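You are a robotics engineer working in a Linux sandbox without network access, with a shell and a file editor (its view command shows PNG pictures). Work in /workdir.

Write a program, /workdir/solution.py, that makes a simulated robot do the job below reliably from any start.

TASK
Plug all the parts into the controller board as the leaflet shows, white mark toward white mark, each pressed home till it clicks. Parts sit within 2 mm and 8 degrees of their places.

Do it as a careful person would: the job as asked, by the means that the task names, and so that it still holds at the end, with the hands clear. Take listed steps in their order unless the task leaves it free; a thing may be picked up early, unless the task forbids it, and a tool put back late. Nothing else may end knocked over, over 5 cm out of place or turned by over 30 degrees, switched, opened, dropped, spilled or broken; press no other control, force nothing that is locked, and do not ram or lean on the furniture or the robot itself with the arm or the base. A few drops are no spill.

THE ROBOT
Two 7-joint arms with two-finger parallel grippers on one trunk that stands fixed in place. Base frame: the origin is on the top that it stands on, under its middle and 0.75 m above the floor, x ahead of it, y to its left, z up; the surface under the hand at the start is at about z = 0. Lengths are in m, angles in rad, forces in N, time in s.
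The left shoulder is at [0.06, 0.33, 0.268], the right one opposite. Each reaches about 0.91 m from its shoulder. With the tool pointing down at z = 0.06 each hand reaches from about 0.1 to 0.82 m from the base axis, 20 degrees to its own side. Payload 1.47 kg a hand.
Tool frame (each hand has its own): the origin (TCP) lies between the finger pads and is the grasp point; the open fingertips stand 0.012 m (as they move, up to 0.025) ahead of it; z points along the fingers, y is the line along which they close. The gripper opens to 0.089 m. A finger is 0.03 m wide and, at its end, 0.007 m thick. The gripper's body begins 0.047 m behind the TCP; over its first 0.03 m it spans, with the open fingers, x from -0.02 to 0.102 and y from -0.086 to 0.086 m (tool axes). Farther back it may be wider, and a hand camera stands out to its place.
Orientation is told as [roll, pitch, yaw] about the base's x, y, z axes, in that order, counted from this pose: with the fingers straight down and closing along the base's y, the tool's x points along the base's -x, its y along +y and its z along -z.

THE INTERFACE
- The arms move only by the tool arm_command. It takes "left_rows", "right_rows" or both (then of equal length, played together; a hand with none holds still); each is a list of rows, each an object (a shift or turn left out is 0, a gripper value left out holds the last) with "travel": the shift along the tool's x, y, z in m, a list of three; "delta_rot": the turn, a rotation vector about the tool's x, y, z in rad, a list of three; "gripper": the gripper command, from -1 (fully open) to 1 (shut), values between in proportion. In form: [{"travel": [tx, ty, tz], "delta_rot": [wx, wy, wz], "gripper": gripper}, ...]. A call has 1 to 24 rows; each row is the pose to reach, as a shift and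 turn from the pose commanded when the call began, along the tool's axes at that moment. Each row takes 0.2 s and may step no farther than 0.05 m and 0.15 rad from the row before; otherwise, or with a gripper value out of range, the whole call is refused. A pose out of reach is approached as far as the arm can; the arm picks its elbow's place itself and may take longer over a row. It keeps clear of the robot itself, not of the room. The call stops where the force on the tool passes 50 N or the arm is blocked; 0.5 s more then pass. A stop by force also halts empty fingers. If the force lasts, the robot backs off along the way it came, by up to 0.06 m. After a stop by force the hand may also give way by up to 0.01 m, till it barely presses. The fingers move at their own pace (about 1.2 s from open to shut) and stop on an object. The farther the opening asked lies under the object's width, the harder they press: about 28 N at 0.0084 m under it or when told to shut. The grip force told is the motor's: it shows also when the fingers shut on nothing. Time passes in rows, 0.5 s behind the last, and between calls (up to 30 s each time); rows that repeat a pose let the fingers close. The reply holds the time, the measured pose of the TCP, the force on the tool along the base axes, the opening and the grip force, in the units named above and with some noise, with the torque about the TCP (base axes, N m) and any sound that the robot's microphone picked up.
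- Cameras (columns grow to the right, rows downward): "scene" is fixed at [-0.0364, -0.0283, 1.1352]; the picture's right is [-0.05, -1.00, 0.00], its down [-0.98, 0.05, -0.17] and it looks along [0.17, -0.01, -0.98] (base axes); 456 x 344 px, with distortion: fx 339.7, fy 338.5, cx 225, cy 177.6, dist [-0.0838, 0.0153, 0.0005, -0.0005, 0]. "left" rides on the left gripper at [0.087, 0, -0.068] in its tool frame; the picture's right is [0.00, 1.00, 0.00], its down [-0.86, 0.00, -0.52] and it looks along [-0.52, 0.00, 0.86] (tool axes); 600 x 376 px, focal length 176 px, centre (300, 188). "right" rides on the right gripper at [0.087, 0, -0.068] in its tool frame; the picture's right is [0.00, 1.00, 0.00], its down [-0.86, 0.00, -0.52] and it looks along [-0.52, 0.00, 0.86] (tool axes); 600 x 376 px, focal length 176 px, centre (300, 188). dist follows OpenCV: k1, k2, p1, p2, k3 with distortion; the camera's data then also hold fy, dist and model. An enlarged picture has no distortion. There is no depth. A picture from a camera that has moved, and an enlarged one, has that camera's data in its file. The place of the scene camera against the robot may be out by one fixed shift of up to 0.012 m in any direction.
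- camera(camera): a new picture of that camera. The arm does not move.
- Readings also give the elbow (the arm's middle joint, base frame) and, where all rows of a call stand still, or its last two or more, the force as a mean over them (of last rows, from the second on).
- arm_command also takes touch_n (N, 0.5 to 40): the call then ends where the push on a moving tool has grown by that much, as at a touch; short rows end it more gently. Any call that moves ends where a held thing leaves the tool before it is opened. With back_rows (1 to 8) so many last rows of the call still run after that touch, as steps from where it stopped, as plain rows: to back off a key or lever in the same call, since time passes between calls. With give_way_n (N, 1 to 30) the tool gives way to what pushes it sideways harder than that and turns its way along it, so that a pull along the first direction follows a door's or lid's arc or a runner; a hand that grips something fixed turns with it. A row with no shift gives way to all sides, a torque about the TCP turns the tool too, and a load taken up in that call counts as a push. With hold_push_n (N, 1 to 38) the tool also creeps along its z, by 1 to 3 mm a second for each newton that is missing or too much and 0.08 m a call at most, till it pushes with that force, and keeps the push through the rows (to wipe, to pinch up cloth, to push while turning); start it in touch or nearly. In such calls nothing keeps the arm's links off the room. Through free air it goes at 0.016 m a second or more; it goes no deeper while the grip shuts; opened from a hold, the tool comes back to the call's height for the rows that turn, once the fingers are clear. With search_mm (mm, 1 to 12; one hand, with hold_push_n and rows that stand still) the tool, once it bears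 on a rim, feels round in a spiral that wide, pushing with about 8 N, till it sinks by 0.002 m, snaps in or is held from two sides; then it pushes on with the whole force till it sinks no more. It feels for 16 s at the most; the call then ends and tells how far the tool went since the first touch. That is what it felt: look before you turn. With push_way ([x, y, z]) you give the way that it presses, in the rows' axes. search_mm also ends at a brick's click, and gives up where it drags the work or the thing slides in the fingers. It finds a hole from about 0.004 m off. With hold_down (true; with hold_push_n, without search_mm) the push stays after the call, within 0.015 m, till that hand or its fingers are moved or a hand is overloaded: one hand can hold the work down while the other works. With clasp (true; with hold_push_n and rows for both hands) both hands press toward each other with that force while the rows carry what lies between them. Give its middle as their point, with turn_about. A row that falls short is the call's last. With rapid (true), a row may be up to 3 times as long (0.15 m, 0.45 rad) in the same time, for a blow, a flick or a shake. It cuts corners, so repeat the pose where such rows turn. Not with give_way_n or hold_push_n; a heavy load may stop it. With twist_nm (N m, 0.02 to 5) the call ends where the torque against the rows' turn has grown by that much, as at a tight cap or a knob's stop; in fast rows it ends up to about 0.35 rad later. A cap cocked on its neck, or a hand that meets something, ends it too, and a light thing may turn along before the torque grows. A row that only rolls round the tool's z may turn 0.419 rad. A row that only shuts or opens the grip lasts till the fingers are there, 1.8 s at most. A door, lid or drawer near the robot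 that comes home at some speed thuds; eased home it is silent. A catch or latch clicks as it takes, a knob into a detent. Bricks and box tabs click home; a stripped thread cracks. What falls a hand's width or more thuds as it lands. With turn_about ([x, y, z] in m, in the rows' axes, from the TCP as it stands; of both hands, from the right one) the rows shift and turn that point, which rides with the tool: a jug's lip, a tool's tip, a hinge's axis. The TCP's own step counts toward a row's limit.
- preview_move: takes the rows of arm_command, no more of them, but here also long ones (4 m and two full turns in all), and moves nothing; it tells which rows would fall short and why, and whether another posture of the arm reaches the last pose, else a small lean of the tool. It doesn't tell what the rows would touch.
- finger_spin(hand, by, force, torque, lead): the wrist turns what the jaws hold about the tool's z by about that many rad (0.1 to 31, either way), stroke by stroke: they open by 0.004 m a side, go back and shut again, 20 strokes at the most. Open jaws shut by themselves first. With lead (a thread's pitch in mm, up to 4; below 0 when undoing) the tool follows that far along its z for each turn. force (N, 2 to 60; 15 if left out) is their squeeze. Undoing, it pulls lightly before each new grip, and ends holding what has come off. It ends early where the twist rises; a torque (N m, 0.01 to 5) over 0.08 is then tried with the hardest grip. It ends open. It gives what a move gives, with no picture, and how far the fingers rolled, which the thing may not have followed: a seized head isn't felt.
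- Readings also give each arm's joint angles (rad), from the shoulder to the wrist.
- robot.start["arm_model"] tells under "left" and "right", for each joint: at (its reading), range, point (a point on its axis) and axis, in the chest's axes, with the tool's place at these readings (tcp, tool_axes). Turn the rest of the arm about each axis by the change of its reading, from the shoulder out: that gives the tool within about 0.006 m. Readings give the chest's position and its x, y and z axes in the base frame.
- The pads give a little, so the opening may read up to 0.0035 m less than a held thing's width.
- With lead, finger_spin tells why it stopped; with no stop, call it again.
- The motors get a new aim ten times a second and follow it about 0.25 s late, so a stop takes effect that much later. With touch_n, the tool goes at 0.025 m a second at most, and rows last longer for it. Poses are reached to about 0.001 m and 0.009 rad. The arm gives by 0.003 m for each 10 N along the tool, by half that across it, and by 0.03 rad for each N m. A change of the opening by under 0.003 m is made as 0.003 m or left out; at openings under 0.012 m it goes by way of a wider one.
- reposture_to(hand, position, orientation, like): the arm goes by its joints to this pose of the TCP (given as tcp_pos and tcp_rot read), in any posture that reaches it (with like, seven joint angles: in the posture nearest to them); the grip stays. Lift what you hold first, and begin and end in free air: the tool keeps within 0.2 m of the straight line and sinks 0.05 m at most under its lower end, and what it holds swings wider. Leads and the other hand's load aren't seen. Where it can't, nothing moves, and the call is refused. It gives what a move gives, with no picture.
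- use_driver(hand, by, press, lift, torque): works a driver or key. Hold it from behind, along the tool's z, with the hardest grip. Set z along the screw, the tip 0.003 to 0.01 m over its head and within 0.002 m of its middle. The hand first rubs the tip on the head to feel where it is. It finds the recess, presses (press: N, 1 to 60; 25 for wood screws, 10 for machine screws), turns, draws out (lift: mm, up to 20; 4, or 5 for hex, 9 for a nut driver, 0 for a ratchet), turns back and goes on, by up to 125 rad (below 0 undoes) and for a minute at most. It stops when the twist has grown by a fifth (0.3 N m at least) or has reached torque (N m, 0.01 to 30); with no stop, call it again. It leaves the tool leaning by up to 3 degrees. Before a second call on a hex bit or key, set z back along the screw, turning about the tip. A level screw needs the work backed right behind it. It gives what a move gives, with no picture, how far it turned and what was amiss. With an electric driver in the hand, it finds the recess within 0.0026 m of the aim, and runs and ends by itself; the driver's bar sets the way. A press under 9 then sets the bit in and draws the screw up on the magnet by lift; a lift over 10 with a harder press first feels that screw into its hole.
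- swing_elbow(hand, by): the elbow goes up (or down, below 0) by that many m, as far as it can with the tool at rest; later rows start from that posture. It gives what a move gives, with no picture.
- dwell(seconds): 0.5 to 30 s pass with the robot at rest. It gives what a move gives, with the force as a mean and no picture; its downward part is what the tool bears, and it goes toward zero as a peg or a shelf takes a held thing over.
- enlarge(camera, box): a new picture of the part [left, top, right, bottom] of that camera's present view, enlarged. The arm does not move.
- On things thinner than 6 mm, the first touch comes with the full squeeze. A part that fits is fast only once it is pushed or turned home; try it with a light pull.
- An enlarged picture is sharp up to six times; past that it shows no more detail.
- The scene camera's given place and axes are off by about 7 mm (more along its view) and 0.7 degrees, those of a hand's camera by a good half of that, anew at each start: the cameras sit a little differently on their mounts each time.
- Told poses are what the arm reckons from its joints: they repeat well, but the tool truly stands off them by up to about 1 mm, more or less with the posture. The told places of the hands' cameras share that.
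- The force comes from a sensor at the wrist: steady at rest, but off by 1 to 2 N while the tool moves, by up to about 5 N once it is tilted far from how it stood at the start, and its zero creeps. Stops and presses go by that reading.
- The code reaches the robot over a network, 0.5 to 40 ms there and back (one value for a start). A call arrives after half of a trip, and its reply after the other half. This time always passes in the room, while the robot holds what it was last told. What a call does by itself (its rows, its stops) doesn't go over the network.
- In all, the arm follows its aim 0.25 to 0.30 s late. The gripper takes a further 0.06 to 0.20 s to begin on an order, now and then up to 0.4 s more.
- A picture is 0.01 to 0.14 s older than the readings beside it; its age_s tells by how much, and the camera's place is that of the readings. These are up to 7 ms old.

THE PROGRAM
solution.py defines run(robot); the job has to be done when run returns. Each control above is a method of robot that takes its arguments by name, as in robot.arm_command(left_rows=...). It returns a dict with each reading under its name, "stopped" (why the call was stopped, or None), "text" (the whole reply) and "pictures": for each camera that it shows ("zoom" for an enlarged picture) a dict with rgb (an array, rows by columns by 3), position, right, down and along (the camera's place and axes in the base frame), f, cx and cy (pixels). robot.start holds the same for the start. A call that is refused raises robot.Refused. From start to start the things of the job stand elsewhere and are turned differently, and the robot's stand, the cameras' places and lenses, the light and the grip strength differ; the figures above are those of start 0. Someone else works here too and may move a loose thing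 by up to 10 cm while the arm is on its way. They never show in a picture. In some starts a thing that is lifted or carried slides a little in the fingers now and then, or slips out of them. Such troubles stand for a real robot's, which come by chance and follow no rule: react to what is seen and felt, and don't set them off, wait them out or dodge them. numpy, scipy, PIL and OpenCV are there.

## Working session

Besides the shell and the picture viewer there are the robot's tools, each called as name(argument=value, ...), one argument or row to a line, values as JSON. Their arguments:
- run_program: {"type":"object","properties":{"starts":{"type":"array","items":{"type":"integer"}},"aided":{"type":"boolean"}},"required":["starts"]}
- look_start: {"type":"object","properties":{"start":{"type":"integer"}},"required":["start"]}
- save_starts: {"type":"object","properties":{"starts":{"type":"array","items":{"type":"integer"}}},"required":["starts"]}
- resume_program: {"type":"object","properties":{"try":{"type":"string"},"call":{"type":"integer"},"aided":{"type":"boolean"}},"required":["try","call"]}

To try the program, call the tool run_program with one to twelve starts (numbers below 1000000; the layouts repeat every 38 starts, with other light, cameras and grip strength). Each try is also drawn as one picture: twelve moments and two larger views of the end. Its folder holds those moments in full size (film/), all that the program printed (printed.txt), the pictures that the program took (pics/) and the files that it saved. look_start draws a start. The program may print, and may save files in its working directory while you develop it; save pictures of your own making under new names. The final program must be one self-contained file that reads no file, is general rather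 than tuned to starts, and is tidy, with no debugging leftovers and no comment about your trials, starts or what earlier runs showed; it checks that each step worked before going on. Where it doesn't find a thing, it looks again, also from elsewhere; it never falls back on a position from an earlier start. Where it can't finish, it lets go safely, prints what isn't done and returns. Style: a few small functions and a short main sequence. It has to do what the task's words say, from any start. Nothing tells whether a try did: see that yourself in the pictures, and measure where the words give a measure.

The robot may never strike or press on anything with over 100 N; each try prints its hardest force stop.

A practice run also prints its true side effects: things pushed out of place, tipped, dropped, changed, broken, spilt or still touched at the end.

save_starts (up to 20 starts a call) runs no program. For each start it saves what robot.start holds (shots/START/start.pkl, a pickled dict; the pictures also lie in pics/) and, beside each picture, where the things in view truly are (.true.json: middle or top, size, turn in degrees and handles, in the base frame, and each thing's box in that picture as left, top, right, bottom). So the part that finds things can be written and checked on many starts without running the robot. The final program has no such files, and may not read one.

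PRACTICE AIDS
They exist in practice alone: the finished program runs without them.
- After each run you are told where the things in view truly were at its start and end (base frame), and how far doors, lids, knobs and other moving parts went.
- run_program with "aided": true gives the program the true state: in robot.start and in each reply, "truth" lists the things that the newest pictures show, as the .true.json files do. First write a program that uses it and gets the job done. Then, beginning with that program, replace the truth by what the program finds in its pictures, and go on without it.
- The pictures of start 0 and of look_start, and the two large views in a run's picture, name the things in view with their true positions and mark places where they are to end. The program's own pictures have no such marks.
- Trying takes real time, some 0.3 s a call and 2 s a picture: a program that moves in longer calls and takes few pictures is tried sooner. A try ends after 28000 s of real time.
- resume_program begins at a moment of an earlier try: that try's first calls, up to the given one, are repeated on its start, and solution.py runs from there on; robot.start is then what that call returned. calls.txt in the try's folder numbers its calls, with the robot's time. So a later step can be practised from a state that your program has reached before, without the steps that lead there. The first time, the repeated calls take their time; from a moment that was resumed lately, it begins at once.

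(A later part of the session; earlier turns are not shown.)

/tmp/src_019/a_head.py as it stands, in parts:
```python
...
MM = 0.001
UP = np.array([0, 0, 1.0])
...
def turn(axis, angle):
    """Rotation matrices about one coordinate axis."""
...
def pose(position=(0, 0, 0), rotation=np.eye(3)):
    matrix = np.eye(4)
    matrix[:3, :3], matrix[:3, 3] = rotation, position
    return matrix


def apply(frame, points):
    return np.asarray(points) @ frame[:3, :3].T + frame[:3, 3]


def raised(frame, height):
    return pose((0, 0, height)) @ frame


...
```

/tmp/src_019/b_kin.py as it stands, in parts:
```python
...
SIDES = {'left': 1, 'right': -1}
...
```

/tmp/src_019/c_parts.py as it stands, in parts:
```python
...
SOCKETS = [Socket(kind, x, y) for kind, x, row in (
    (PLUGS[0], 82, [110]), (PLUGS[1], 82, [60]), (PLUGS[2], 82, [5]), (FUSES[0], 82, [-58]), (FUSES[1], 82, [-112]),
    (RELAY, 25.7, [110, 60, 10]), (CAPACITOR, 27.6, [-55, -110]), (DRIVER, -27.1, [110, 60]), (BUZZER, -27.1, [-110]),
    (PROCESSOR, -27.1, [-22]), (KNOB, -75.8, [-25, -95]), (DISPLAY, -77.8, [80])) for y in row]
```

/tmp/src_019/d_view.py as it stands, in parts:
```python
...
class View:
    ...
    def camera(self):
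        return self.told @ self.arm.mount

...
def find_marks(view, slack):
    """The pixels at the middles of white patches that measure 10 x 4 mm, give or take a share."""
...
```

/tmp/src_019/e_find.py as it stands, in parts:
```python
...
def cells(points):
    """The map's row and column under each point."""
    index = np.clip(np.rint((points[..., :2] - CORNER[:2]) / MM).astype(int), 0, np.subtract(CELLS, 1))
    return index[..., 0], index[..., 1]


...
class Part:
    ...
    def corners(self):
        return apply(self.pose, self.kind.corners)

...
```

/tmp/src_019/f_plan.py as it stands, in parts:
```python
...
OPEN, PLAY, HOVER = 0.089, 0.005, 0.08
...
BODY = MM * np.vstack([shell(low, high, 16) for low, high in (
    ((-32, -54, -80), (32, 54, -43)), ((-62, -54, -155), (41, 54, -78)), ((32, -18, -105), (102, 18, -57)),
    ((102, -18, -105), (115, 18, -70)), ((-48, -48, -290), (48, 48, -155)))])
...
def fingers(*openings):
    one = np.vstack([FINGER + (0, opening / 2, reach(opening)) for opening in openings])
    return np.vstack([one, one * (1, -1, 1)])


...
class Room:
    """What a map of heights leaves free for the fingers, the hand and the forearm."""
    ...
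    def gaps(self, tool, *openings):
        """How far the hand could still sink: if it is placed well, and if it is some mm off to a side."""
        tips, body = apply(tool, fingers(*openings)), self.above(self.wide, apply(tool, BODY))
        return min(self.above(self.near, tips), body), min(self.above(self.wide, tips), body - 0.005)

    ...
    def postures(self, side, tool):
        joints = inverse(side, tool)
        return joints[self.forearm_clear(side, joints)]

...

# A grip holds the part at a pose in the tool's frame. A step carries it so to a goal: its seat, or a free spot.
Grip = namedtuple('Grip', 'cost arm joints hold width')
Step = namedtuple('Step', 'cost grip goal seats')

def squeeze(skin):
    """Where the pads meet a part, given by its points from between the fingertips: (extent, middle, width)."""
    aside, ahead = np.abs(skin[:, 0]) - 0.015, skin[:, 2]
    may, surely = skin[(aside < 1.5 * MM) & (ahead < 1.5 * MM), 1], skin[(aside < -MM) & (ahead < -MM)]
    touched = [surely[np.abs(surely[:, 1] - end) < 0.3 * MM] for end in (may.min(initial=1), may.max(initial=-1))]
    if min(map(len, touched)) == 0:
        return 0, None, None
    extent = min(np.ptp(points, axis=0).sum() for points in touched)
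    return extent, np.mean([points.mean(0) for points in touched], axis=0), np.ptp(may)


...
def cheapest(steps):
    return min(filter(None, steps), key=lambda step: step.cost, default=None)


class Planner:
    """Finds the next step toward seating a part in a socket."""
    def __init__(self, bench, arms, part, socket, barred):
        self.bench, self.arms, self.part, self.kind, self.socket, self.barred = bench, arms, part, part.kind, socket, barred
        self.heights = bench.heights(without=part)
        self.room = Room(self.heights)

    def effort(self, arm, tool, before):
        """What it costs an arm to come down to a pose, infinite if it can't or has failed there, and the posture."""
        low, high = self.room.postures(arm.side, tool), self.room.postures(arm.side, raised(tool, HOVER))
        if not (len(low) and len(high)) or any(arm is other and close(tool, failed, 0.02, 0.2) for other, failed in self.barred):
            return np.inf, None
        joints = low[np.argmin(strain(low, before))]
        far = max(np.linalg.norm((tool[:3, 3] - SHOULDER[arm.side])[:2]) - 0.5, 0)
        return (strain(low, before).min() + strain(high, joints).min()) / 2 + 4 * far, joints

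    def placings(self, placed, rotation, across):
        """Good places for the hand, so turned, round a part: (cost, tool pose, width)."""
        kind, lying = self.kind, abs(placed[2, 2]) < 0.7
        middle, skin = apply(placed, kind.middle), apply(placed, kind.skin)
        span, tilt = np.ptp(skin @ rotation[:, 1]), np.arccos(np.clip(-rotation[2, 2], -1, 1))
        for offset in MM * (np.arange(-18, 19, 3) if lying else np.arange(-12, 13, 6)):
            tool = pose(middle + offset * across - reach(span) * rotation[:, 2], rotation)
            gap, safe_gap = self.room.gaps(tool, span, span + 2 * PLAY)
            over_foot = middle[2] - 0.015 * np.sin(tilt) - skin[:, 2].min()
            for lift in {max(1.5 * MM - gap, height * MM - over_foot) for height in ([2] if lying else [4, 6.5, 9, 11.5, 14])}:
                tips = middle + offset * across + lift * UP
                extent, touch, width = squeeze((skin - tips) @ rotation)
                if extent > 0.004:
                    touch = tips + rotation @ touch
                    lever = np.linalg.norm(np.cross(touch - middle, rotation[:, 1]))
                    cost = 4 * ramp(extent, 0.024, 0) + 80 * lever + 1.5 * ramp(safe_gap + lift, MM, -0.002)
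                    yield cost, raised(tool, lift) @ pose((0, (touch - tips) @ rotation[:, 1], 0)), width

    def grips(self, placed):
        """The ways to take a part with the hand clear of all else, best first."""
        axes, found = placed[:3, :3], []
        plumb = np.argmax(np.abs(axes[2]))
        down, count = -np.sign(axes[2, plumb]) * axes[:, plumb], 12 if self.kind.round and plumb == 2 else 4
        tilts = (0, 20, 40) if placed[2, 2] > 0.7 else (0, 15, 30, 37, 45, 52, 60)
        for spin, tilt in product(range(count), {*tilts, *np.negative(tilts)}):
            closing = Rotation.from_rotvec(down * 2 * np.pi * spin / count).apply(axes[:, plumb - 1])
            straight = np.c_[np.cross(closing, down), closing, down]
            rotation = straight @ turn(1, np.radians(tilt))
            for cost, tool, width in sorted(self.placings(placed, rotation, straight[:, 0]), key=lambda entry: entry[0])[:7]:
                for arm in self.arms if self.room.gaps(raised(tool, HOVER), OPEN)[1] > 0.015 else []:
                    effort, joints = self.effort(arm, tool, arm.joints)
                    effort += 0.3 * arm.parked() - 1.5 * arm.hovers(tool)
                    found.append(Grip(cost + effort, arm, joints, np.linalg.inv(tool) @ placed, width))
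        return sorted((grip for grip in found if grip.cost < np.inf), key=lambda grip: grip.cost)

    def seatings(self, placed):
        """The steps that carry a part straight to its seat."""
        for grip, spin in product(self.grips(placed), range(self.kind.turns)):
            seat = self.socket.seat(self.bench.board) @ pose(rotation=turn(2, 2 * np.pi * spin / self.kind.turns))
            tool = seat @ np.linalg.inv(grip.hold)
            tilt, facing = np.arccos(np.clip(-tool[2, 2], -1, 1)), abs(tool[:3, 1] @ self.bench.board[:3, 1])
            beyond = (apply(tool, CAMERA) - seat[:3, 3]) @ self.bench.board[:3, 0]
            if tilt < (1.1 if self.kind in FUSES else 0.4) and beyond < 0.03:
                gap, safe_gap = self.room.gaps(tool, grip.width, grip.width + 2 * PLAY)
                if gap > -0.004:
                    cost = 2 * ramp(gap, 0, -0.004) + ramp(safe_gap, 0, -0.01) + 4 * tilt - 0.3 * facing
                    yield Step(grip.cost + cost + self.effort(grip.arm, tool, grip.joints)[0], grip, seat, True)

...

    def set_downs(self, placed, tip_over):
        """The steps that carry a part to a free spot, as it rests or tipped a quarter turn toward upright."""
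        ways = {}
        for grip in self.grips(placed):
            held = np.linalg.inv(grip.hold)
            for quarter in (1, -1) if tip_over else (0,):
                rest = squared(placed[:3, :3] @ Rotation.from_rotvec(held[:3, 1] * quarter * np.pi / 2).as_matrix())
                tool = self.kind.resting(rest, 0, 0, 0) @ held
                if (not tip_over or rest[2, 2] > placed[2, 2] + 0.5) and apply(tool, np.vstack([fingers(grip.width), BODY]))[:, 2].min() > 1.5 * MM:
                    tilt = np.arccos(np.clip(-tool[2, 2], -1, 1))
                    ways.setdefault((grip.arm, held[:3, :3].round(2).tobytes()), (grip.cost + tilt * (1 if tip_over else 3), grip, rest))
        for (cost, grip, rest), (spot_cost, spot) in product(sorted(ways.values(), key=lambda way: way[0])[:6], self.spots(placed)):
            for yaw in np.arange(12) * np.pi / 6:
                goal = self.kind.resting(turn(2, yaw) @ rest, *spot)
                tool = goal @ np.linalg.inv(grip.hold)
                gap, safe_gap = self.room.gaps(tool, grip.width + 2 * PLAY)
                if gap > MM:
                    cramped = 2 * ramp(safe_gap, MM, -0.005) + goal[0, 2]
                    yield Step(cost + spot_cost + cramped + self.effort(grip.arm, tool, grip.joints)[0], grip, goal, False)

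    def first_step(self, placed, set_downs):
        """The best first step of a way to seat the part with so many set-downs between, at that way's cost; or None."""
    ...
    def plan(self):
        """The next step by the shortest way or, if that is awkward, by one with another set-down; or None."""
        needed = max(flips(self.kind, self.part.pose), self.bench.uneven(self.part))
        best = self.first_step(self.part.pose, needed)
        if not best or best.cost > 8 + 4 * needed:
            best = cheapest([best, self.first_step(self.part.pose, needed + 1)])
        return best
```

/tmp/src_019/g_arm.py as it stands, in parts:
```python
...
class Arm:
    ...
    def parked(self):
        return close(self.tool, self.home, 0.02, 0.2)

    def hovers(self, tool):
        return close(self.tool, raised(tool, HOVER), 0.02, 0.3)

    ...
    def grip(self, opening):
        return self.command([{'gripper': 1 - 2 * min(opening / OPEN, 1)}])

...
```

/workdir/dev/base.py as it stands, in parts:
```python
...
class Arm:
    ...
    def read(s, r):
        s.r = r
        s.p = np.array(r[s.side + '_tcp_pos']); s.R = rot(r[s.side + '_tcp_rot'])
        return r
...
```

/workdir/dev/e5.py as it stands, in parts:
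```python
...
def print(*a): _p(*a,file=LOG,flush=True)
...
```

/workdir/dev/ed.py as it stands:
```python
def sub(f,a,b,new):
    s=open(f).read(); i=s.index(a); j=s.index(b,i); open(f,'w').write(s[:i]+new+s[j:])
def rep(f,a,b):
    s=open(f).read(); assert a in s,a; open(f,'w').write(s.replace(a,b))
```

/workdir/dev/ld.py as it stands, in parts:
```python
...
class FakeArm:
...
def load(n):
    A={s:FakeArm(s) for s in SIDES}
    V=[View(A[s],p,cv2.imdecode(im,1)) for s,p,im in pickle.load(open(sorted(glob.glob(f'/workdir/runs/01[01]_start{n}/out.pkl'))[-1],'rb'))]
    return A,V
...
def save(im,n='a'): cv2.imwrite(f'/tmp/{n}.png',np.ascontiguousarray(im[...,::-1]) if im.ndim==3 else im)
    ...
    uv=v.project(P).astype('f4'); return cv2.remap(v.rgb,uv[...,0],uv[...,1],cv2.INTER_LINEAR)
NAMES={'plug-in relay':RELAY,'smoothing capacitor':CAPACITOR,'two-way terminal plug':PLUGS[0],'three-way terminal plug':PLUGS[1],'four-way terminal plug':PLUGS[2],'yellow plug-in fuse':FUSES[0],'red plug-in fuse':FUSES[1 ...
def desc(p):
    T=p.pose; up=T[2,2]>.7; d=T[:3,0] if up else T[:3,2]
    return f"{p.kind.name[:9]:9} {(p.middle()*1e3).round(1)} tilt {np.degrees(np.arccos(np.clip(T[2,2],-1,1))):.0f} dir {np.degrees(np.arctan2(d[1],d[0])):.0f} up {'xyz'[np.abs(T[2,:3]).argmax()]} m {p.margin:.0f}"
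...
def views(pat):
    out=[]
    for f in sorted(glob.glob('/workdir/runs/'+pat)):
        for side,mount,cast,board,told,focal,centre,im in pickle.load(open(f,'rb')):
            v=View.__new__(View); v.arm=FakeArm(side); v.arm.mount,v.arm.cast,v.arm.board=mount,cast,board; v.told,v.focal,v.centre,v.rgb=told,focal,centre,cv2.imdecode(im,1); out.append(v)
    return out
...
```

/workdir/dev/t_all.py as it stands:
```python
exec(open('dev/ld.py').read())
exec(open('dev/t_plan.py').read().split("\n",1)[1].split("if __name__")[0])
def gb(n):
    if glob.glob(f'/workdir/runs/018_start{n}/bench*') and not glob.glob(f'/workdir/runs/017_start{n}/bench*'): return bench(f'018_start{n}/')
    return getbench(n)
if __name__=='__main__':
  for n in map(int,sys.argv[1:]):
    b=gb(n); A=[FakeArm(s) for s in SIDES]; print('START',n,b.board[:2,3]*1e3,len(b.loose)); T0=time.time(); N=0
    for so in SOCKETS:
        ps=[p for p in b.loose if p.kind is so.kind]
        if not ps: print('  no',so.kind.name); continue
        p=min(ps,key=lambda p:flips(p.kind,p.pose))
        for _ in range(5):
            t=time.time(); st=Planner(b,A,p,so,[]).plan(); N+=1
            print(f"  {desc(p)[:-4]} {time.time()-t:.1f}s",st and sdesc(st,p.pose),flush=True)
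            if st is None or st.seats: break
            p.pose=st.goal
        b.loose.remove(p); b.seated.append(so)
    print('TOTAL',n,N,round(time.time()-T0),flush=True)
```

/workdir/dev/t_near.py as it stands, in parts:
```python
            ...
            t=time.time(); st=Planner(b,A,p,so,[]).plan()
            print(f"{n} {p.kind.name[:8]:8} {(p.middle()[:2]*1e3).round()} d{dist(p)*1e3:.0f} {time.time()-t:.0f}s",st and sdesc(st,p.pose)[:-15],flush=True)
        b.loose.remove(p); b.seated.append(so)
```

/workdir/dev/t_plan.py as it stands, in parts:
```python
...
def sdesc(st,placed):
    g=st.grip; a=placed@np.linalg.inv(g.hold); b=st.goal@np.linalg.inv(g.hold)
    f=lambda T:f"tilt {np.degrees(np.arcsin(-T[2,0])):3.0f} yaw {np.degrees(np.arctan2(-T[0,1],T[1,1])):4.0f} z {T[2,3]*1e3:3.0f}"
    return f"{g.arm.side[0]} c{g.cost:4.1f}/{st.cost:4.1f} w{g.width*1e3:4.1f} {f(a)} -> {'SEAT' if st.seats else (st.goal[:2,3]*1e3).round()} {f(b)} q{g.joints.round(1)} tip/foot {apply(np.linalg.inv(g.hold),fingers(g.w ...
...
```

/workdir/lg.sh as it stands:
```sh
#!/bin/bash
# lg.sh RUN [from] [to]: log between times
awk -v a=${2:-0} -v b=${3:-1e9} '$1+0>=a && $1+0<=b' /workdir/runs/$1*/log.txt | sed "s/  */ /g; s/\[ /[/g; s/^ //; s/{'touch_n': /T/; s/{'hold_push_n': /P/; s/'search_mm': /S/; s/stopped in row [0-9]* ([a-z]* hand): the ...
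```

```bash
cd /workdir && ls runs/018_start2/pics | head -5; ls runs/018_start2/pics | wc -l; ls runs/018_start2/pics | grep -v zoom | grep png | head -80 | tr '\n' ' '; grep -n "SIGHT" runs/018_start3/log.txt | grep False | head
```

```text
000_left.json
000_left.png
000_right.json
000_right.png
000_scene.json
1396
000_left.png 000_right.png 000_scene.png 005_left.png 020_left.png 028_left.png 036_left.png 044_left.png 061_right.png 077_right.png 085_right.png 093_right.png 102_right.png 1185_left.png 1200_left.png 1216_right.png 1231_right.png 1397_left.png 1412_left.png 1428_right.png 1443_right.png 1530_right.png 1550_left.png 1565_left.png 1582_right.png 1597_right.png 1713_left.png 1728_left.png 1744_right.png 1760_right.png 1858_left.png 1873_left.png 1889_right.png 1904_right.png 228_left.png 243_left.png 260_right.png 275_right.png 340_left.png 355_left.png 372_right.png 388_right.png 493_right.png 513_left.png 528_left.png 545_right.png 560_right.png 718_left.png 733_left.png 749_right.png 764_right.png 157: 345.0 SIGHT v13 False TRUE four-way ter err [ 0.2 -1.7  1.8] yaw -90.0 tilt 1
158: 346.3 SIGHT v14 False TRUE four-way ter err [ 0.2 -1.7  1.8] yaw -90.0 tilt 1
206: 448.8 SIGHT v17 False TRUE four-way ter err [ 1.2 -1.3 -0.4] yaw -90.0 tilt 1
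207: 450.1 SIGHT v18 False TRUE four-way ter err [ 1.2 -1.3 -0.4] yaw -90.0 tilt 1
250: 545.8 SIGHT v20 False TRUE four-way ter err [ 0.3 -1.2 -0.6] yaw -90.0 tilt 0
251: 547.1 SIGHT v21 False TRUE four-way ter err [ 0.3 -1.2 -0.6] yaw -90.0 tilt 0
298: 649.7 SIGHT v24 False TRUE four-way ter err [ 0.2 -1.3 -0.4] yaw -90.0 tilt 0
299: 651.0 SIGHT v25 False TRUE four-way ter err [ 0.1 -0.3 -0.4] yaw -90.0 tilt 0
347: 754.7 SIGHT v28 False TRUE four-way ter err [ 0.1 -0.8 -0.1] yaw -90.0 tilt 1
348: 755.9 SIGHT v29 False TRUE four-way ter err [ 0.1 -0.8 -0.1] yaw -90.0 tilt 1
```

```bash
cd /workdir && tail -5 /tmp/pl/a.txt | cut -c1-150; cat > /tmp/c.py <<'E'
exec(open('dev/ld.py').read())
a=views('018_start3/v013_board.pkl')[0]; b=views('018_start3/v014_board.pkl')[0]
print(a.rgb.shape,b.rgb.shape,a.camera()[:3,3],b.arm.board[:3,3])
im=b.rgb.copy()
for p in find_marks(b,.15): cv2.circle(im,tuple(int(x) for x in p),12,(255,0,255),1)
save(cv2.resize(im,None,fx=.75,fy=.75,interpolation=cv2.INTER_AREA))
E
timeout 100 python /tmp/c.py; W=150 ./lg.sh 018_start3 320 347
```

```text
  3-way plu [120.  130.   11.8] tilt 0 dir 39 up z 0.6s r c 0.7/ 0.8 w15.0 tilt  -0 yaw  -51 z  32 -> SEAT tilt   0 yaw  -90 z  53 q[ 1.1  0.3  0.4  2
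  4-way plu [ 478.8 -616.9    7.5] tilt 90 dir -131 up x 3.2s r c 2.3/ 7.1 w31.2 tilt -60 yaw -131 z  27 -> [ 520. -630.] tilt  30 yaw   79 z  36 q[-1
  4-way plu [ 520.  -630.    11.8] tilt 0 dir -101 up z 0.7s r c 0.7/ 0.7 w31.2 tilt  -0 yaw -101 z  31 -> SEAT tilt  -0 yaw    0 z  52 q[-0.5  0.5 -0
  yellow fu [ 329.4 -390.9   29.9] tilt 6 dir 0 up z 3.3s r c 2.1/ 7.4 w10.0 tilt   4 yaw   90 z  54 -> [ 520. -630.] tilt   0 yaw   60 z  40 q[-0.2 -
  yellow fu [ 520.  -630.    15.5] tilt 0 dir -30 up z 0.7s r c 1.5/ 1.8 w10.0 tilt   0 yaw   60 z  39 -> SEAT tilt  -0 yaw   90 z  60 q[-0.5  0.5 -0.
(376, 600, 3) (1128, 1800, 3) [0.41 0.04 0.2 ] [0.33 0.12 0.02]
320.4 #214 rep r [542.1 -297.1 120.8] F [0.4 -0.8 -1.2] w 88.4 [-0.2 0.5 0.2 1.7 0.1 1.4 -2.3] 
321.8 #215 rep r [547.4 -298.7 108.6] F [-0.1 -0.2 0. ] w 88.4 [0.2 0.2 -0.1 2.1 0. 0.8 -2.3] 
322.8 INSPECT v11 0.4s True 4-way plug [539.4 -290.3 11.8] tilt 0 dir -46 up z m 259 q [2.] TRUE four-way ter err [-0.6 -0.3 -0.2] yaw -139.0 tilt 0
322.8 PLAN 0.2s 4-way plug right c 1.0 w 15.0 ([539.4 -290.3 31.7] tilt -0 yaw 44) -> SEAT ([412.2 126.1 52.7] tilt -0 yaw 90)
327.4 #218 rep r [406.6 -304.3 375. ] F [0.1 -0.3 -0.7] w 88.4 [0.1 -0.2 0. 1.8 0. 1.8 0.1] 
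330.8 #219 rep r [539.1 -290.5 111.9] F [0. -0.3 0.1] w 88.4 [0.1 0.2 0. 2.2 -0. 0.8 2.5] 
331.8 INSPECT v12 0.9s True 4-way plug [538.8 -290.7 11.8] tilt 0 dir -49 up z m 299 q [1.9 1.8] TRUE four-way ter err [-1.2 -0.7 -0.2] yaw -139.0 til
331.8 PLAN 0.3s 4-way plug right c -0.6 w 15.0 ([538.8 -290.7 31.7] tilt -0 yaw 41) -> SEAT ([412.2 126.1 52.7] tilt -0 yaw 90)
331.8 TAKE 4-way plug
334.5 #223 r [539.2 -290.8 111.1] F [0.2 -0.1 0. ] w 25.2 
338.2 #224 r [538.8 -290.8 31.7] F [-0.1 -0.2 0.2] w 25.2 T7} 
339.6 #225 r [538.7 -290.7 31.7] F [-0.2 -0.2 0.3] w 15.2 
340.7 #226 r [538.9 -290.4 111.6] F [-0.1 -0.2 -0.1] w 15.2 
342.3 #227 rep r [510.9 -292.7 216.4] F [0.2 -0.4 -0.3] w 15.2 [0.1 0. 0. 2. 0. 1.2 2.5] 
344.0 #228 rep r [411.8 126.1 132.1] F [0.2 -0.3 -0.4] w 14.8 [0.9 0.5 0.1 1.7 -0. 1. 2.5] 
345.0 SIGHT v13 False TRUE four-way ter err [0.2 -1.7 1.8] yaw -90.0 tilt 1
346.3 SIGHT v14 False TRUE four-way ter err [0.2 -1.7 1.8] yaw -90.0 tilt 1
346.3 PUTBACK
```

View /tmp/a.png

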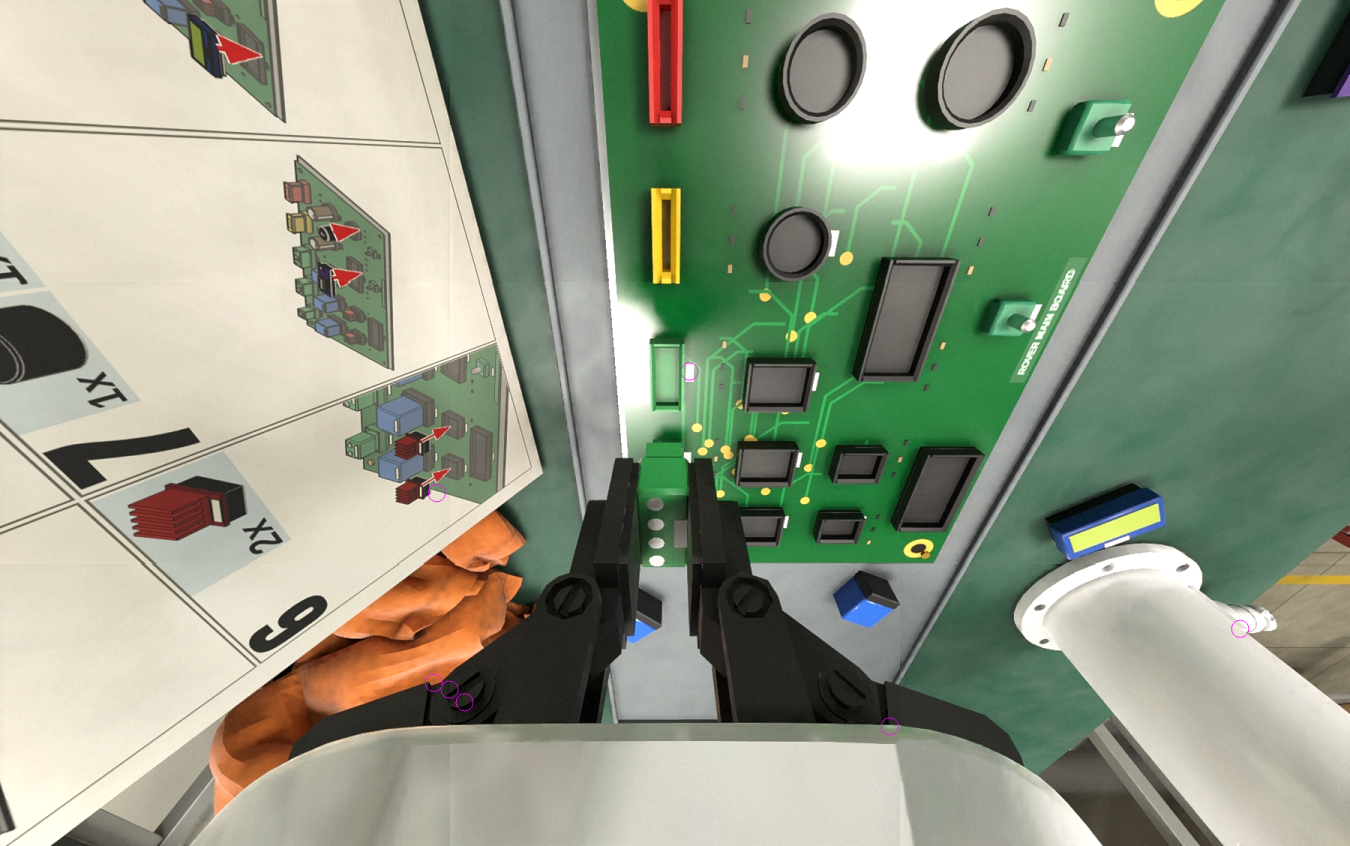

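```bash
cd /workdir && cat dev/ed.py; cat > /tmp/e.py <<'E'
exec(open('dev/ed.py').read())
f='src/f_plan.py'
rep(f,"""# A grip holds the part at a pose in the tool's frame. A step carries it so to a goal: its seat, or a free spot.
Grip = namedtuple('Grip', 'cost arm joints hold width')""",
"""# A grip holds the part at a pose in the tool's frame; the jaws come to it with an opening and shut to a width, less a
# slack. A step carries the part so to a goal: its seat, or a free spot.
Grip = namedtuple('Grip', 'cost arm joints hold opening width slack')""")
rep(f,"""        self.room = Room(self.heights)

    def effort""","""        self.room, self.known = Room(self.heights), {}

    def effort""")
rep(f,"""        low, high = self.room.postures(arm.side, tool), self.room.postures(arm.side, raised(tool, HOVER))
""","""        roughly = arm, *np.rint(tool[:3] * (10, 10, 10, 25)).flat
        if roughly not in self.known:
            self.known[roughly] = [self.room.postures(arm.side, raised(tool, lift)) for lift in (0, HOVER)]
        low, high = self.known[roughly]
""")
sub(f,"    def grips(self, placed):","    def seatings",'''    def grips(self, placed, askew=False):
        """The ways to take a part with the hand clear of all else, best first; if askew, also by its corners."""
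        axes, found = placed[:3, :3], []
        plumb = np.argmax(np.abs(axes[2]))
        down, count = -np.sign(axes[2, plumb]) * axes[:, plumb], 24 if askew else 12 if self.kind.round and plumb == 2 else 4
        tilts = (0, 20, 40) if placed[2, 2] > 0.7 and not askew else (0, 15, 30, 37, 45, 52, 60)
        for spin, tilt in product(range(count), {*tilts, *np.negative(tilts)}):
            closing = Rotation.from_rotvec(down * 2 * np.pi * spin / count).apply(axes[:, plumb - 1])
            straight = np.c_[np.cross(closing, down), closing, down]
            rotation = straight @ turn(1, np.radians(tilt))
            for cost, tool, width in sorted(self.placings(placed, rotation, straight[:, 0]), key=lambda entry: entry[0])[:7]:
                cramped = self.room.gaps(raised(tool, HOVER), OPEN)[1] < 0.015
                for arm in self.arms:
                    effort, joints = self.effort(arm, tool, arm.joints)
                    effort += 0.3 * arm.parked() - 1.5 * arm.hovers(tool) + 2 * cramped
                    found.append(Grip(cost + effort, arm, joints, np.linalg.inv(tool) @ placed,
                                      width + 2 * PLAY if cramped else OPEN, width, 0.015 if askew else 0.003))
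        return sorted((grip for grip in found if grip.cost < np.inf), key=lambda grip: grip.cost)

''')
rep(f,"""    def set_downs(self, placed, tip_over):
""","""    def set_downs(self, placed, tip_over, askew=False):
""")
rep(f,"""        for grip in self.grips(placed):
            held""","""        for grip in self.grips(placed, askew):
            held""")
rep(f,"""            best = cheapest([best, self.first_step(self.part.pose, needed + 1)])
        return best""","""            best = cheapest([best, self.first_step(self.part.pose, needed + 1)])
        return best or cheapest(self.set_downs(self.part.pose, False, askew=True))""")
rep(f,"""    return min(filter(None, steps), key=lambda step: step.cost, default=None)""","""    return min((step for step in steps if step and step.cost < np.inf), key=lambda step: step.cost, default=None)""")
E
python /tmp/e.py; cat > dev/t_cr.py <<'E'
exec(open('dev/t_all.py').read().split("if __name__=='__main__':\n  for n in map(int,sys.argv[1:]):\n    b=gb")[0])
for n,name in ((11,'red fuse'),(17,'3-way plug'),(17,'yellow fuse'),(17,'red fuse'),(23,'red fuse'),(20,'yellow fuse'),(30,'processor'),(2,'3-way plug'),(11,'yellow fuse')):
    b=gb(n); p=[p for p in b.loose if p.kind.name==name][0]; A=[FakeArm(s) for s in SIDES]; so=[s for s in SOCKETS if s.kind is p.kind][0]
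    for s in SOCKETS[:SOCKETS.index(so)]:
        q=[q for q in b.loose if q.kind is s.kind]
        if q: b.loose.remove(q[0])
    t=time.time(); st=Planner(b,A,p,so,[]).plan()
    print(n,desc(p)[:-4],f'{time.time()-t:.0f}s',st and (sdesc(st,p.pose)[:-15],round(st.grip.opening*1e3),st.grip.slack),flush=True)
E
timeout 500 python dev/t_cr.py | sed 's/  */ /g'; grep -E "START|None|TOTAL" /tmp/pl/a.txt | tail -6
```

```text
def sub(f,a,b,new):
    s=open(f).read(); i=s.index(a); j=s.index(b,i); open(f,'w').write(s[:i]+new+s[j:])
def rep(f,a,b):
    s=open(f).read(); assert a in s,a; open(f,'w').write(s.replace(a,b))
11 red fuse [ 122.1 -232.9 5. ] tilt 101 dir -123 up x 2s None
17 3-way plu [ 56.9 228.5 7.5] tilt 90 dir -33 up x 3s ('l c 6.9/11.8 w23.6 tilt -60 yaw -33 z 30 -> [280. 290.] tilt 30 yaw 177 z 42 q[-0.3 0.6 1.1 2.7 -0.2 1.2 -2.', 34, 0.003)
17 yellow fu [443.1 -21.9 4.3] tilt 87 dir 118 up x 2s None
17 red fuse [ 186.8 -430.2 9.1] tilt 95 dir 56 up x 35s ('r c 5.9/22.7 w27.5 tilt -55 yaw -125 z 34 -> [ 435. -561.] tilt -60 yaw -4 z 30 q[ 0.1 1.3 -1.4 2.7 1.2 2.2 2.7]', 89, 0.003)
23 red fuse [ 203. -313.7 4.3] tilt 95 dir -92 up x 11s ('l c 4.8/18.5 w27.5 tilt -32 yaw 88 z 31 -> [ 145. -151.] tilt -37 yaw -2 z 31 q[ 1. 0.7 0.3 1.9 -0.1 0. -0.3]', 38, 0.003)
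20 yellow fu [492.7 -17.2 4.3] tilt 87 dir -137 up x 2s None
30 processor [ 164.1 -297.3 7.2] tilt 0 dir 166 up z 3s ('l c 5.4/ 7.5 w53.0 tilt 30 yaw 166 z 31 -> [ 130. -150.] tilt 30 yaw 136 z 31 q[1.1 1.1 0.3 0.9 0.2 1.4 0.', 89, 0.015)
2 3-way plu [ 52.9 105.9 7.5] tilt 90 dir -111 up x 5s ('r c 0.8/11.1 w23.6 tilt 15 yaw -111 z 30 -> [332. 162.] tilt 15 yaw -171 z 35 q[ 1. 0.5 0.6 2.1 -0.2 0.9 0.5]', 89, 0.003)
11 yellow fu [435.2 -12.2 4.3] tilt 87 dir -14 up x 12s ('r c 4.1/15.2 w29.5 tilt 3 yaw -14 z 28 -> [ 535. -436.] tilt 0 yaw -164 z 28 q[ 0.6 0.4 0.1 2.2 -0.1 0.6 -2.', 89, 0.003)
  yellow fu [492.7 -17.2   4.3] tilt 87 dir -137 up x 0.8s None
TOTAL 20 29 87
START 30 [ 329.32 -179.23] 17
  processor [ 164.1 -297.3    7.2] tilt 0 dir 166 up z 0.3s None
TOTAL 30 31 203
START 2 [ 330.17 -179.81] 17
```

```bash
cd /workdir && grep -h -E "preview|REFUSED" runs/01[5-9]*/log.txt | sed 's/^ *[0-9.]* *//' | sed 's/\[[^]]*\]//g; s/[0-9.]\+/N/g' | cut -c1-220 | sort | uniq -c | sort -rn | head -20; cat dev/x2.py | head -40
```

```text
    274 REFUSED reposture_to it found no way there; nothing moved  
    112 preview left hand would fall short: row N (row N: the arm would meet the robot's body; short by N m and N rad; no clear posture reaches the last pose from here)
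     55 preview left hand would fall short: row N (row N: the arm would meet the other arm; short by N m and N rad; no clear posture reaches the last pose from here)
     12 preview left hand would fall short: row N (row N: joint N at its end (N is at the shoulder); short by N m and N rad; no clear posture reaches the last pose from here)
     11 preview left hand would fall short: row N (row N: joint N, N at its end (N is at the shoulder); short by N m and N rad; no clear posture reaches the last pose from here)
      2 preview right hand would fall short: row N, N, N (row N: the arm would meet the robot's body; short by N m and N rad; another posture of the arm reaches the last pose)
      2 preview left hand would fall short: row N, N (row N: the arm would meet the robot's body; short by N m and N rad; no clear posture reaches the last pose from here)
      1 preview left hand would fall short: row N, N, N (row N: the arm would meet the robot's body; short by N m and N rad; another posture of the arm reaches the last pose)
      1 preview left hand would fall short: row N (row N: the arm would meet the other arm; short by N m and N rad; no clear posture reaches the last pose from here; it does with the tool turned by  rad about the base axes)

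def _run(robot):
    job = Job(robot); L, R = job.arms
    job.bring(L, viewpoint((0.3, -0.05, 0.3), 0, 0))
    out = []
    for base, name in (((0.06, -0.33), 'other'), ((0.06, 0.33), 'own')):
        for yaw in range(-180, 180, 45):
            R0 = turn(2, np.radians(yaw))
            ang = np.radians(45 if name == 'other' else -30)
            d = np.array([np.cos(ang), np.sin(ang), 0])
            try: job.bring(L, pose(np.r_[base, 0.16] + 0.3 * d, R0 @ DOWN))
            except Barred: continue
            for tilt in (0, 30, -30):
                for z in (0.03, 0.07, 0.12, 0.2):
                    rot = R0 @ turn(1, -np.radians(tilt)) @ DOWN
                    A, B = pose(np.r_[base, z] + 0.3 * d, rot), pose(np.r_[base, z] + 0.05 * d, rot)
                    rows = []
                    for T in (A, B):
                        c = np.linalg.inv(L.tool) @ T; rows.append({'travel': c[:3, 3].tolist(), 'delta_rot': rotvec(c[:3, :3]).tolist()})
                    t = robot.preview_move(left_rows=rows)['text']
                    out.append((name, yaw, tilt, z, B, d, t))
    pickle.dump(out, open('out.pkl', 'wb'))
```

```bash
cd /workdir && cat > /tmp/c.py <<'E'
exec(open('dev/ld.py').read())
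import re
O=pickle.load(open('runs/016_start0/out.pkl','rb'))
for name,yaw,tilt,z,B,d,t in O:
    m=re.search(r'row 2: (.*?); short by (\S+) m',t)
    if not m or name!='other' or z not in (.03,.07): continue
    T=pose(d*float(m[2]))@B; base=np.array([.06,-.33 if name=='other' else .33])
    def mn(P):
        W=apply(T,P); r=np.linalg.norm(W[:,:2]-base,axis=1); i=r.argmin(); return f'{r[i]*1e3:4.0f}@z{W[i,2]*1e3:3.0f} {(P[i]*1e3).round()}'
    print(name,yaw,tilt,z,m[1][15:35],'F',mn(fingers(OPEN)),'B',mn(BODY))
E
timeout 100 python /tmp/c.py
```

```text
other -180 0 0.03 eet the robot's body F   76@z 90 [-18.  86. -60.] B   50@z185 [ -62.   54. -155.]
other -180 0 0.07 eet the robot's body F   72@z130 [-18.  86. -60.] B   45@z225 [ -62.   54. -155.]
other -180 30 0.03 eet the robot's body F   80@z 27 [-15.  52.  12.] B   83@z129 [-62.  54. -78.]
other -180 30 0.07 eet the robot's body F   82@z 67 [-15.  52.  12.] B   85@z169 [-62.  54. -78.]
other -180 -30 0.03 eet the other arm F   79@z 73 [-18.  86. -60.] B   64@z141 [ -47.   54. -155.]
other -180 -30 0.07 eet the other arm F   77@z113 [-18.  86. -60.] B   63@z147 [ -62.   54. -124.]
other -135 0 0.03 eet the robot's body F  115@z 90 [-18. -44. -60.] B   62@z185 [ -62.   -8. -155.]
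other -135 0 0.07 eet the robot's body F  118@z130 [-18. -44. -60.] B   65@z225 [ -62.   -8. -155.]
other -135 30 0.03 eet the robot's body F   83@z 27 [-15. -44.  12.] B   75@z129 [-62.   8. -78.]
other -135 30 0.07 eet the robot's body F   85@z 67 [-15. -44.  12.] B   78@z169 [-62.   8. -78.]
other -135 -30 0.03 eet the other arm F  199@z 73 [-18.  44. -60.] B   54@z257 [ -48.   -7. -290.]
other -135 -30 0.07 eet the other arm F  199@z113 [-18.  44. -60.] B   53@z297 [ -48.    7. -290.]
other -90 0 0.03 eet the robot's body F   66@z 90 [-18. -86. -60.] B   37@z185 [ -62.  -54. -155.]
other -90 0 0.07 eet the robot's body F   64@z130 [-18. -86. -60.] B   34@z225 [ -62.  -54. -155.]
other -90 30 0.03 eet the robot's body F   72@z 27 [-15. -52.  12.] B   75@z129 [-62. -54. -78.]
other -90 30 0.07 eet the robot's body F   74@z 67 [-15. -52.  12.] B   77@z169 [-62. -54. -78.]
other -90 -30 0.03 eet the other arm F   88@z 73 [-18. -86. -60.] B   70@z120 [ -62.  -54. -140.]
other -90 -30 0.07 eet the other arm F   83@z113 [-18. -86. -60.] B   67@z181 [ -47.  -54. -155.]
other -45 0 0.03 eet the robot's body F   76@z 90 [  0. -86. -60.] B  108@z185 [  -3.  -54. -155.]
other -45 0 0.07 eet the robot's body F   67@z130 [  0. -86. -60.] B  100@z225 [  -3.  -54. -155.]
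other -45 30 0.03 eet the robot's body F   67@z 69 [-18. -86. -34.] B   99@z 94 [-32. -54. -55.]
other -45 30 0.07 eet the robot's body F   55@z109 [-18. -86. -34.] B   87@z134 [-32. -54. -55.]
other -45 -30 0.03 eet the robot's body F   79@z 69 [ 18. -86. -34.] B  111@z 94 [ 32. -54. -55.]
other -45 -30 0.07 eet the robot's body F   67@z109 [ 18. -86. -34.] B   99@z134 [ 32. -54. -55.]
other 0 0 0.03 eet the robot's body F   75@z 90 [ 18. -86. -60.] B   63@z320 [  48.  -48. -290.]
other 0 0 0.07 eet the robot's body F   72@z130 [ 18. -86. -60.] B   59@z360 [  48.  -48. -290.]
other 0 30 0.03 eet the other arm F   81@z 73 [ 18. -86. -60.] B   66@z144 [  41.  -54. -155.]
other 0 30 0.07 eet the other arm F   78@z113 [ 18. -86. -60.] B   64@z184 [  41.  -54. -155.]
other 0 -30 0.03 eet the robot's body F   80@z 27 [ 15. -52.  12.] B   76@z148 [115. -18. -70.]
other 0 -30 0.07 eet the robot's body F   83@z 67 [ 15. -52.  12.] B   79@z188 [115. -18. -70.]
other 45 0 0.03 eet the robot's body F  166@z 90 [ 18.  44. -60.] B   63@z135 [ 115.   -6. -105.]
other 45 0 0.07 eet the robot's body F  166@z130 [ 18.  44. -60.] B   63@z175 [ 115.   -6. -105.]
other 45 30 0.03 eet the other arm F  199@z 73 [ 18.  44. -60.] B   54@z257 [  48.   -7. -290.]
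other 45 30 0.07 eet the other arm F  199@z113 [ 18.  44. -60.] B   53@z297 [  48.   -7. -290.]
other 45 -30 0.03 eet the robot's body F  109@z 27 [15. 44. 12.] B   55@z148 [115.   6. -70.]
other 45 -30 0.07 eet the other arm F  112@z 67 [15. 44. 12.] B   58@z188 [115.   6. -70.]
other 90 0 0.03 eet the robot's body F   72@z 90 [ 18.  86. -60.] B   59@z320 [  48.   48. -290.]
other 90 0 0.07 eet the robot's body F   68@z130 [ 18.  86. -60.] B   54@z360 [  48.   48. -290.]
other 90 30 0.03 eet the other arm F   87@z 73 [ 18.  86. -60.] B   71@z144 [  41.   54. -155.]
other 90 30 0.07 eet the other arm F   82@z113 [ 18.  86. -60.] B   67@z184 [  41.   54. -155.]
other 90 -30 0.03 eet the robot's body F   71@z 27 [15. 52. 12.] B   67@z148 [115.  18. -70.]
other 90 -30 0.07 eet the robot's body F   74@z 67 [15. 52. 12.] B   70@z188 [115.  18. -70.]
other 135 0 0.03 eet the robot's body F   76@z 90 [  0.  86. -60.] B  108@z185 [  -3.   54. -155.]
other 135 0 0.07 eet the robot's body F   69@z130 [  0.  86. -60.] B  101@z225 [  -3.   54. -155.]
other 135 30 0.03 eet the robot's body F   79@z 69 [-18.  86. -34.] B  111@z 94 [-32.  54. -55.]
other 135 30 0.07 eet the robot's body F   67@z109 [-18.  86. -34.] B   99@z134 [-32.  54. -55.]
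other 135 -30 0.03 eet the robot's body F   67@z 69 [ 18.  86. -34.] B   99@z 94 [ 32.  54. -55.]
other 135 -30 0.07 eet the robot's body F   56@z109 [ 18.  86. -34.] B   88@z134 [ 32.  54. -55.]
```

```bash
cd /workdir && cat > /tmp/e.py <<'E'
exec(open('dev/ed.py').read())
f='src/f_plan.py'
sub(f,"def squeeze(skin):","    aside, ahead",'''def squeeze(skin, give):
    """Where the pads meet a part that gives so far, from its points between the fingertips: (extent, middle, width)."""
''')
rep(f,"- end) < 0.3 * MM]","- end) < give]")
rep(f,"def placings(self, placed, rotation, across):","def placings(self, placed, rotation, across, give):")
rep(f,"squeeze((skin - tips) @ rotation)","squeeze((skin - tips) @ rotation, give)")
rep(f,"""            for cost, tool, width in sorted(self.placings(placed, rotation, straight[:, 0]), key=lambda entry: entry[0])[:7]:""",
"""            placings = self.placings(placed, rotation, straight[:, 0], 0.008 if askew else 0.0003)
            for cost, tool, width in sorted(placings, key=lambda entry: entry[0])[:7]:""")
E
python /tmp/e.py; sed -i "s/^for n,name in .*/for n,name in ((11,'red fuse'),(17,'yellow fuse'),(20,'yellow fuse'),(30,'processor')):/" dev/t_cr.py; timeout 500 python dev/t_cr.py | sed 's/  */ /g'
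```

```text
11 red fuse [ 122.1 -232.9 5. ] tilt 101 dir -123 up x 2s None
17 yellow fu [443.1 -21.9 4.3] tilt 87 dir 118 up x 4s ('r c 1.8/ 2.0 w40.5 tilt -1 yaw -2 z 27 -> [ 485. -490.] tilt -0 yaw 58 z 28 q[ 0.5 0.4 0.2 2.2 -0. 0.6 -2.4]', 89, 0.015)
20 yellow fu [492.7 -17.2 4.3] tilt 87 dir -137 up x 4s ('r c 2.4/ 3.2 w41.2 tilt 13 yaw -2 z 29 -> [ 405. -265.] tilt 15 yaw -62 z 35 q[ 0.7 0.5 -0.1 2.1 -0.3 0.4 -2.2]', 89, 0.015)
30 processor [ 164.1 -297.3 7.2] tilt 0 dir 166 up z 3s ('l c 2.0/ 4.9 w57.4 tilt -45 yaw 1 z 29 -> [ 130. -150.] tilt -45 yaw -29 z 29 q[ 0.9 1.2 0.5 1. 0.3 1.3 -2.', 89, 0.015)
```

```bash
cd /workdir; cat > /tmp/c.py <<'E'
exec(open('dev/t_all.py').read().split("if __name__=='__main__':\n  for n in map(int,sys.argv[1:]):\n    b=gb")[0])
b=gb(11); p=[p for p in b.loose if p.kind.name=='red fuse'][0]; A=[FakeArm(s) for s in SIDES]
print(p.pose, b.ground[cells(np.array([[x*MM,-.233] for x in range(130,150)]))]*1e3)
for play in (.005,.003,.002):
  PLAY=play
  P=Planner(b,A,p,SOCKETS[4],[]); placed=p.pose; axes=placed[:3,:3]; plumb=np.argmax(np.abs(axes[2])); down=-np.sign(axes[2,plumb])*axes[:,plumb]
  for dn in (down,-UP):
    for spin,tilt in product(range(24),(0,15,30,45,60,-15,-30,-45,-60)):
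        c0=axes[:,plumb-1]-dn*(dn@axes[:,plumb-1]); c0/=np.linalg.norm(c0)
        closing=Rotation.from_rotvec(dn*2*np.pi*spin/24).apply(c0); straight=np.c_[np.cross(closing,dn),closing,dn]; rot=straight@turn(1,np.radians(tilt))
        L=sorted(P.placings(placed,rot,straight[:,0],.008),key=lambda e:e[0])
        if L: print(play,dn[2].round(2),spin,tilt,len(L),round(L[0][0],1),L[0][1][:3,3]*1e3,round(L[0][2]*1e3),[round(P.effort(a,L[0][1],a.joints)[0],1) for a in A])
E
timeout 300 python /tmp/c.py
```

```text
[[-0.12 -0.83 -0.54  0.13]
 [-0.15  0.55 -0.82 -0.22]
 [ 0.98 -0.02 -0.19  0.01]
 [ 0.    0.    0.    1.  ]] [0. 0. 0. 0. 0. 0. 0. 0. 9. 9. 9. 9. 9. 9. 9. 5. 5. 5. 5. 5.]
0.005 -1.0 9 45 2 2.2 [ 127.06 -233.22   28.9 ] 42 [np.float64(0.7), np.float64(2.3)]
0.003 -0.98 8 60 1 5.0 [ 127.73 -236.04   32.99] 36 [np.float64(0.8), np.float64(1.5)]
0.003 -1.0 9 45 2 2.2 [ 127.06 -233.22   28.9 ] 42 [np.float64(0.7), np.float64(2.3)]
0.002 -0.98 8 60 2 3.6 [ 124.9  -236.98   30.14] 36 [np.float64(0.8), np.float64(1.6)]
0.002 -0.98 20 -45 1 3.5 [ 123.31 -237.6    32.72] 36 [np.float64(0.7), np.float64(2.7)]
0.002 -1.0 9 45 2 2.2 [ 127.06 -233.22   28.9 ] 42 [np.float64(0.7), np.float64(2.3)]
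```

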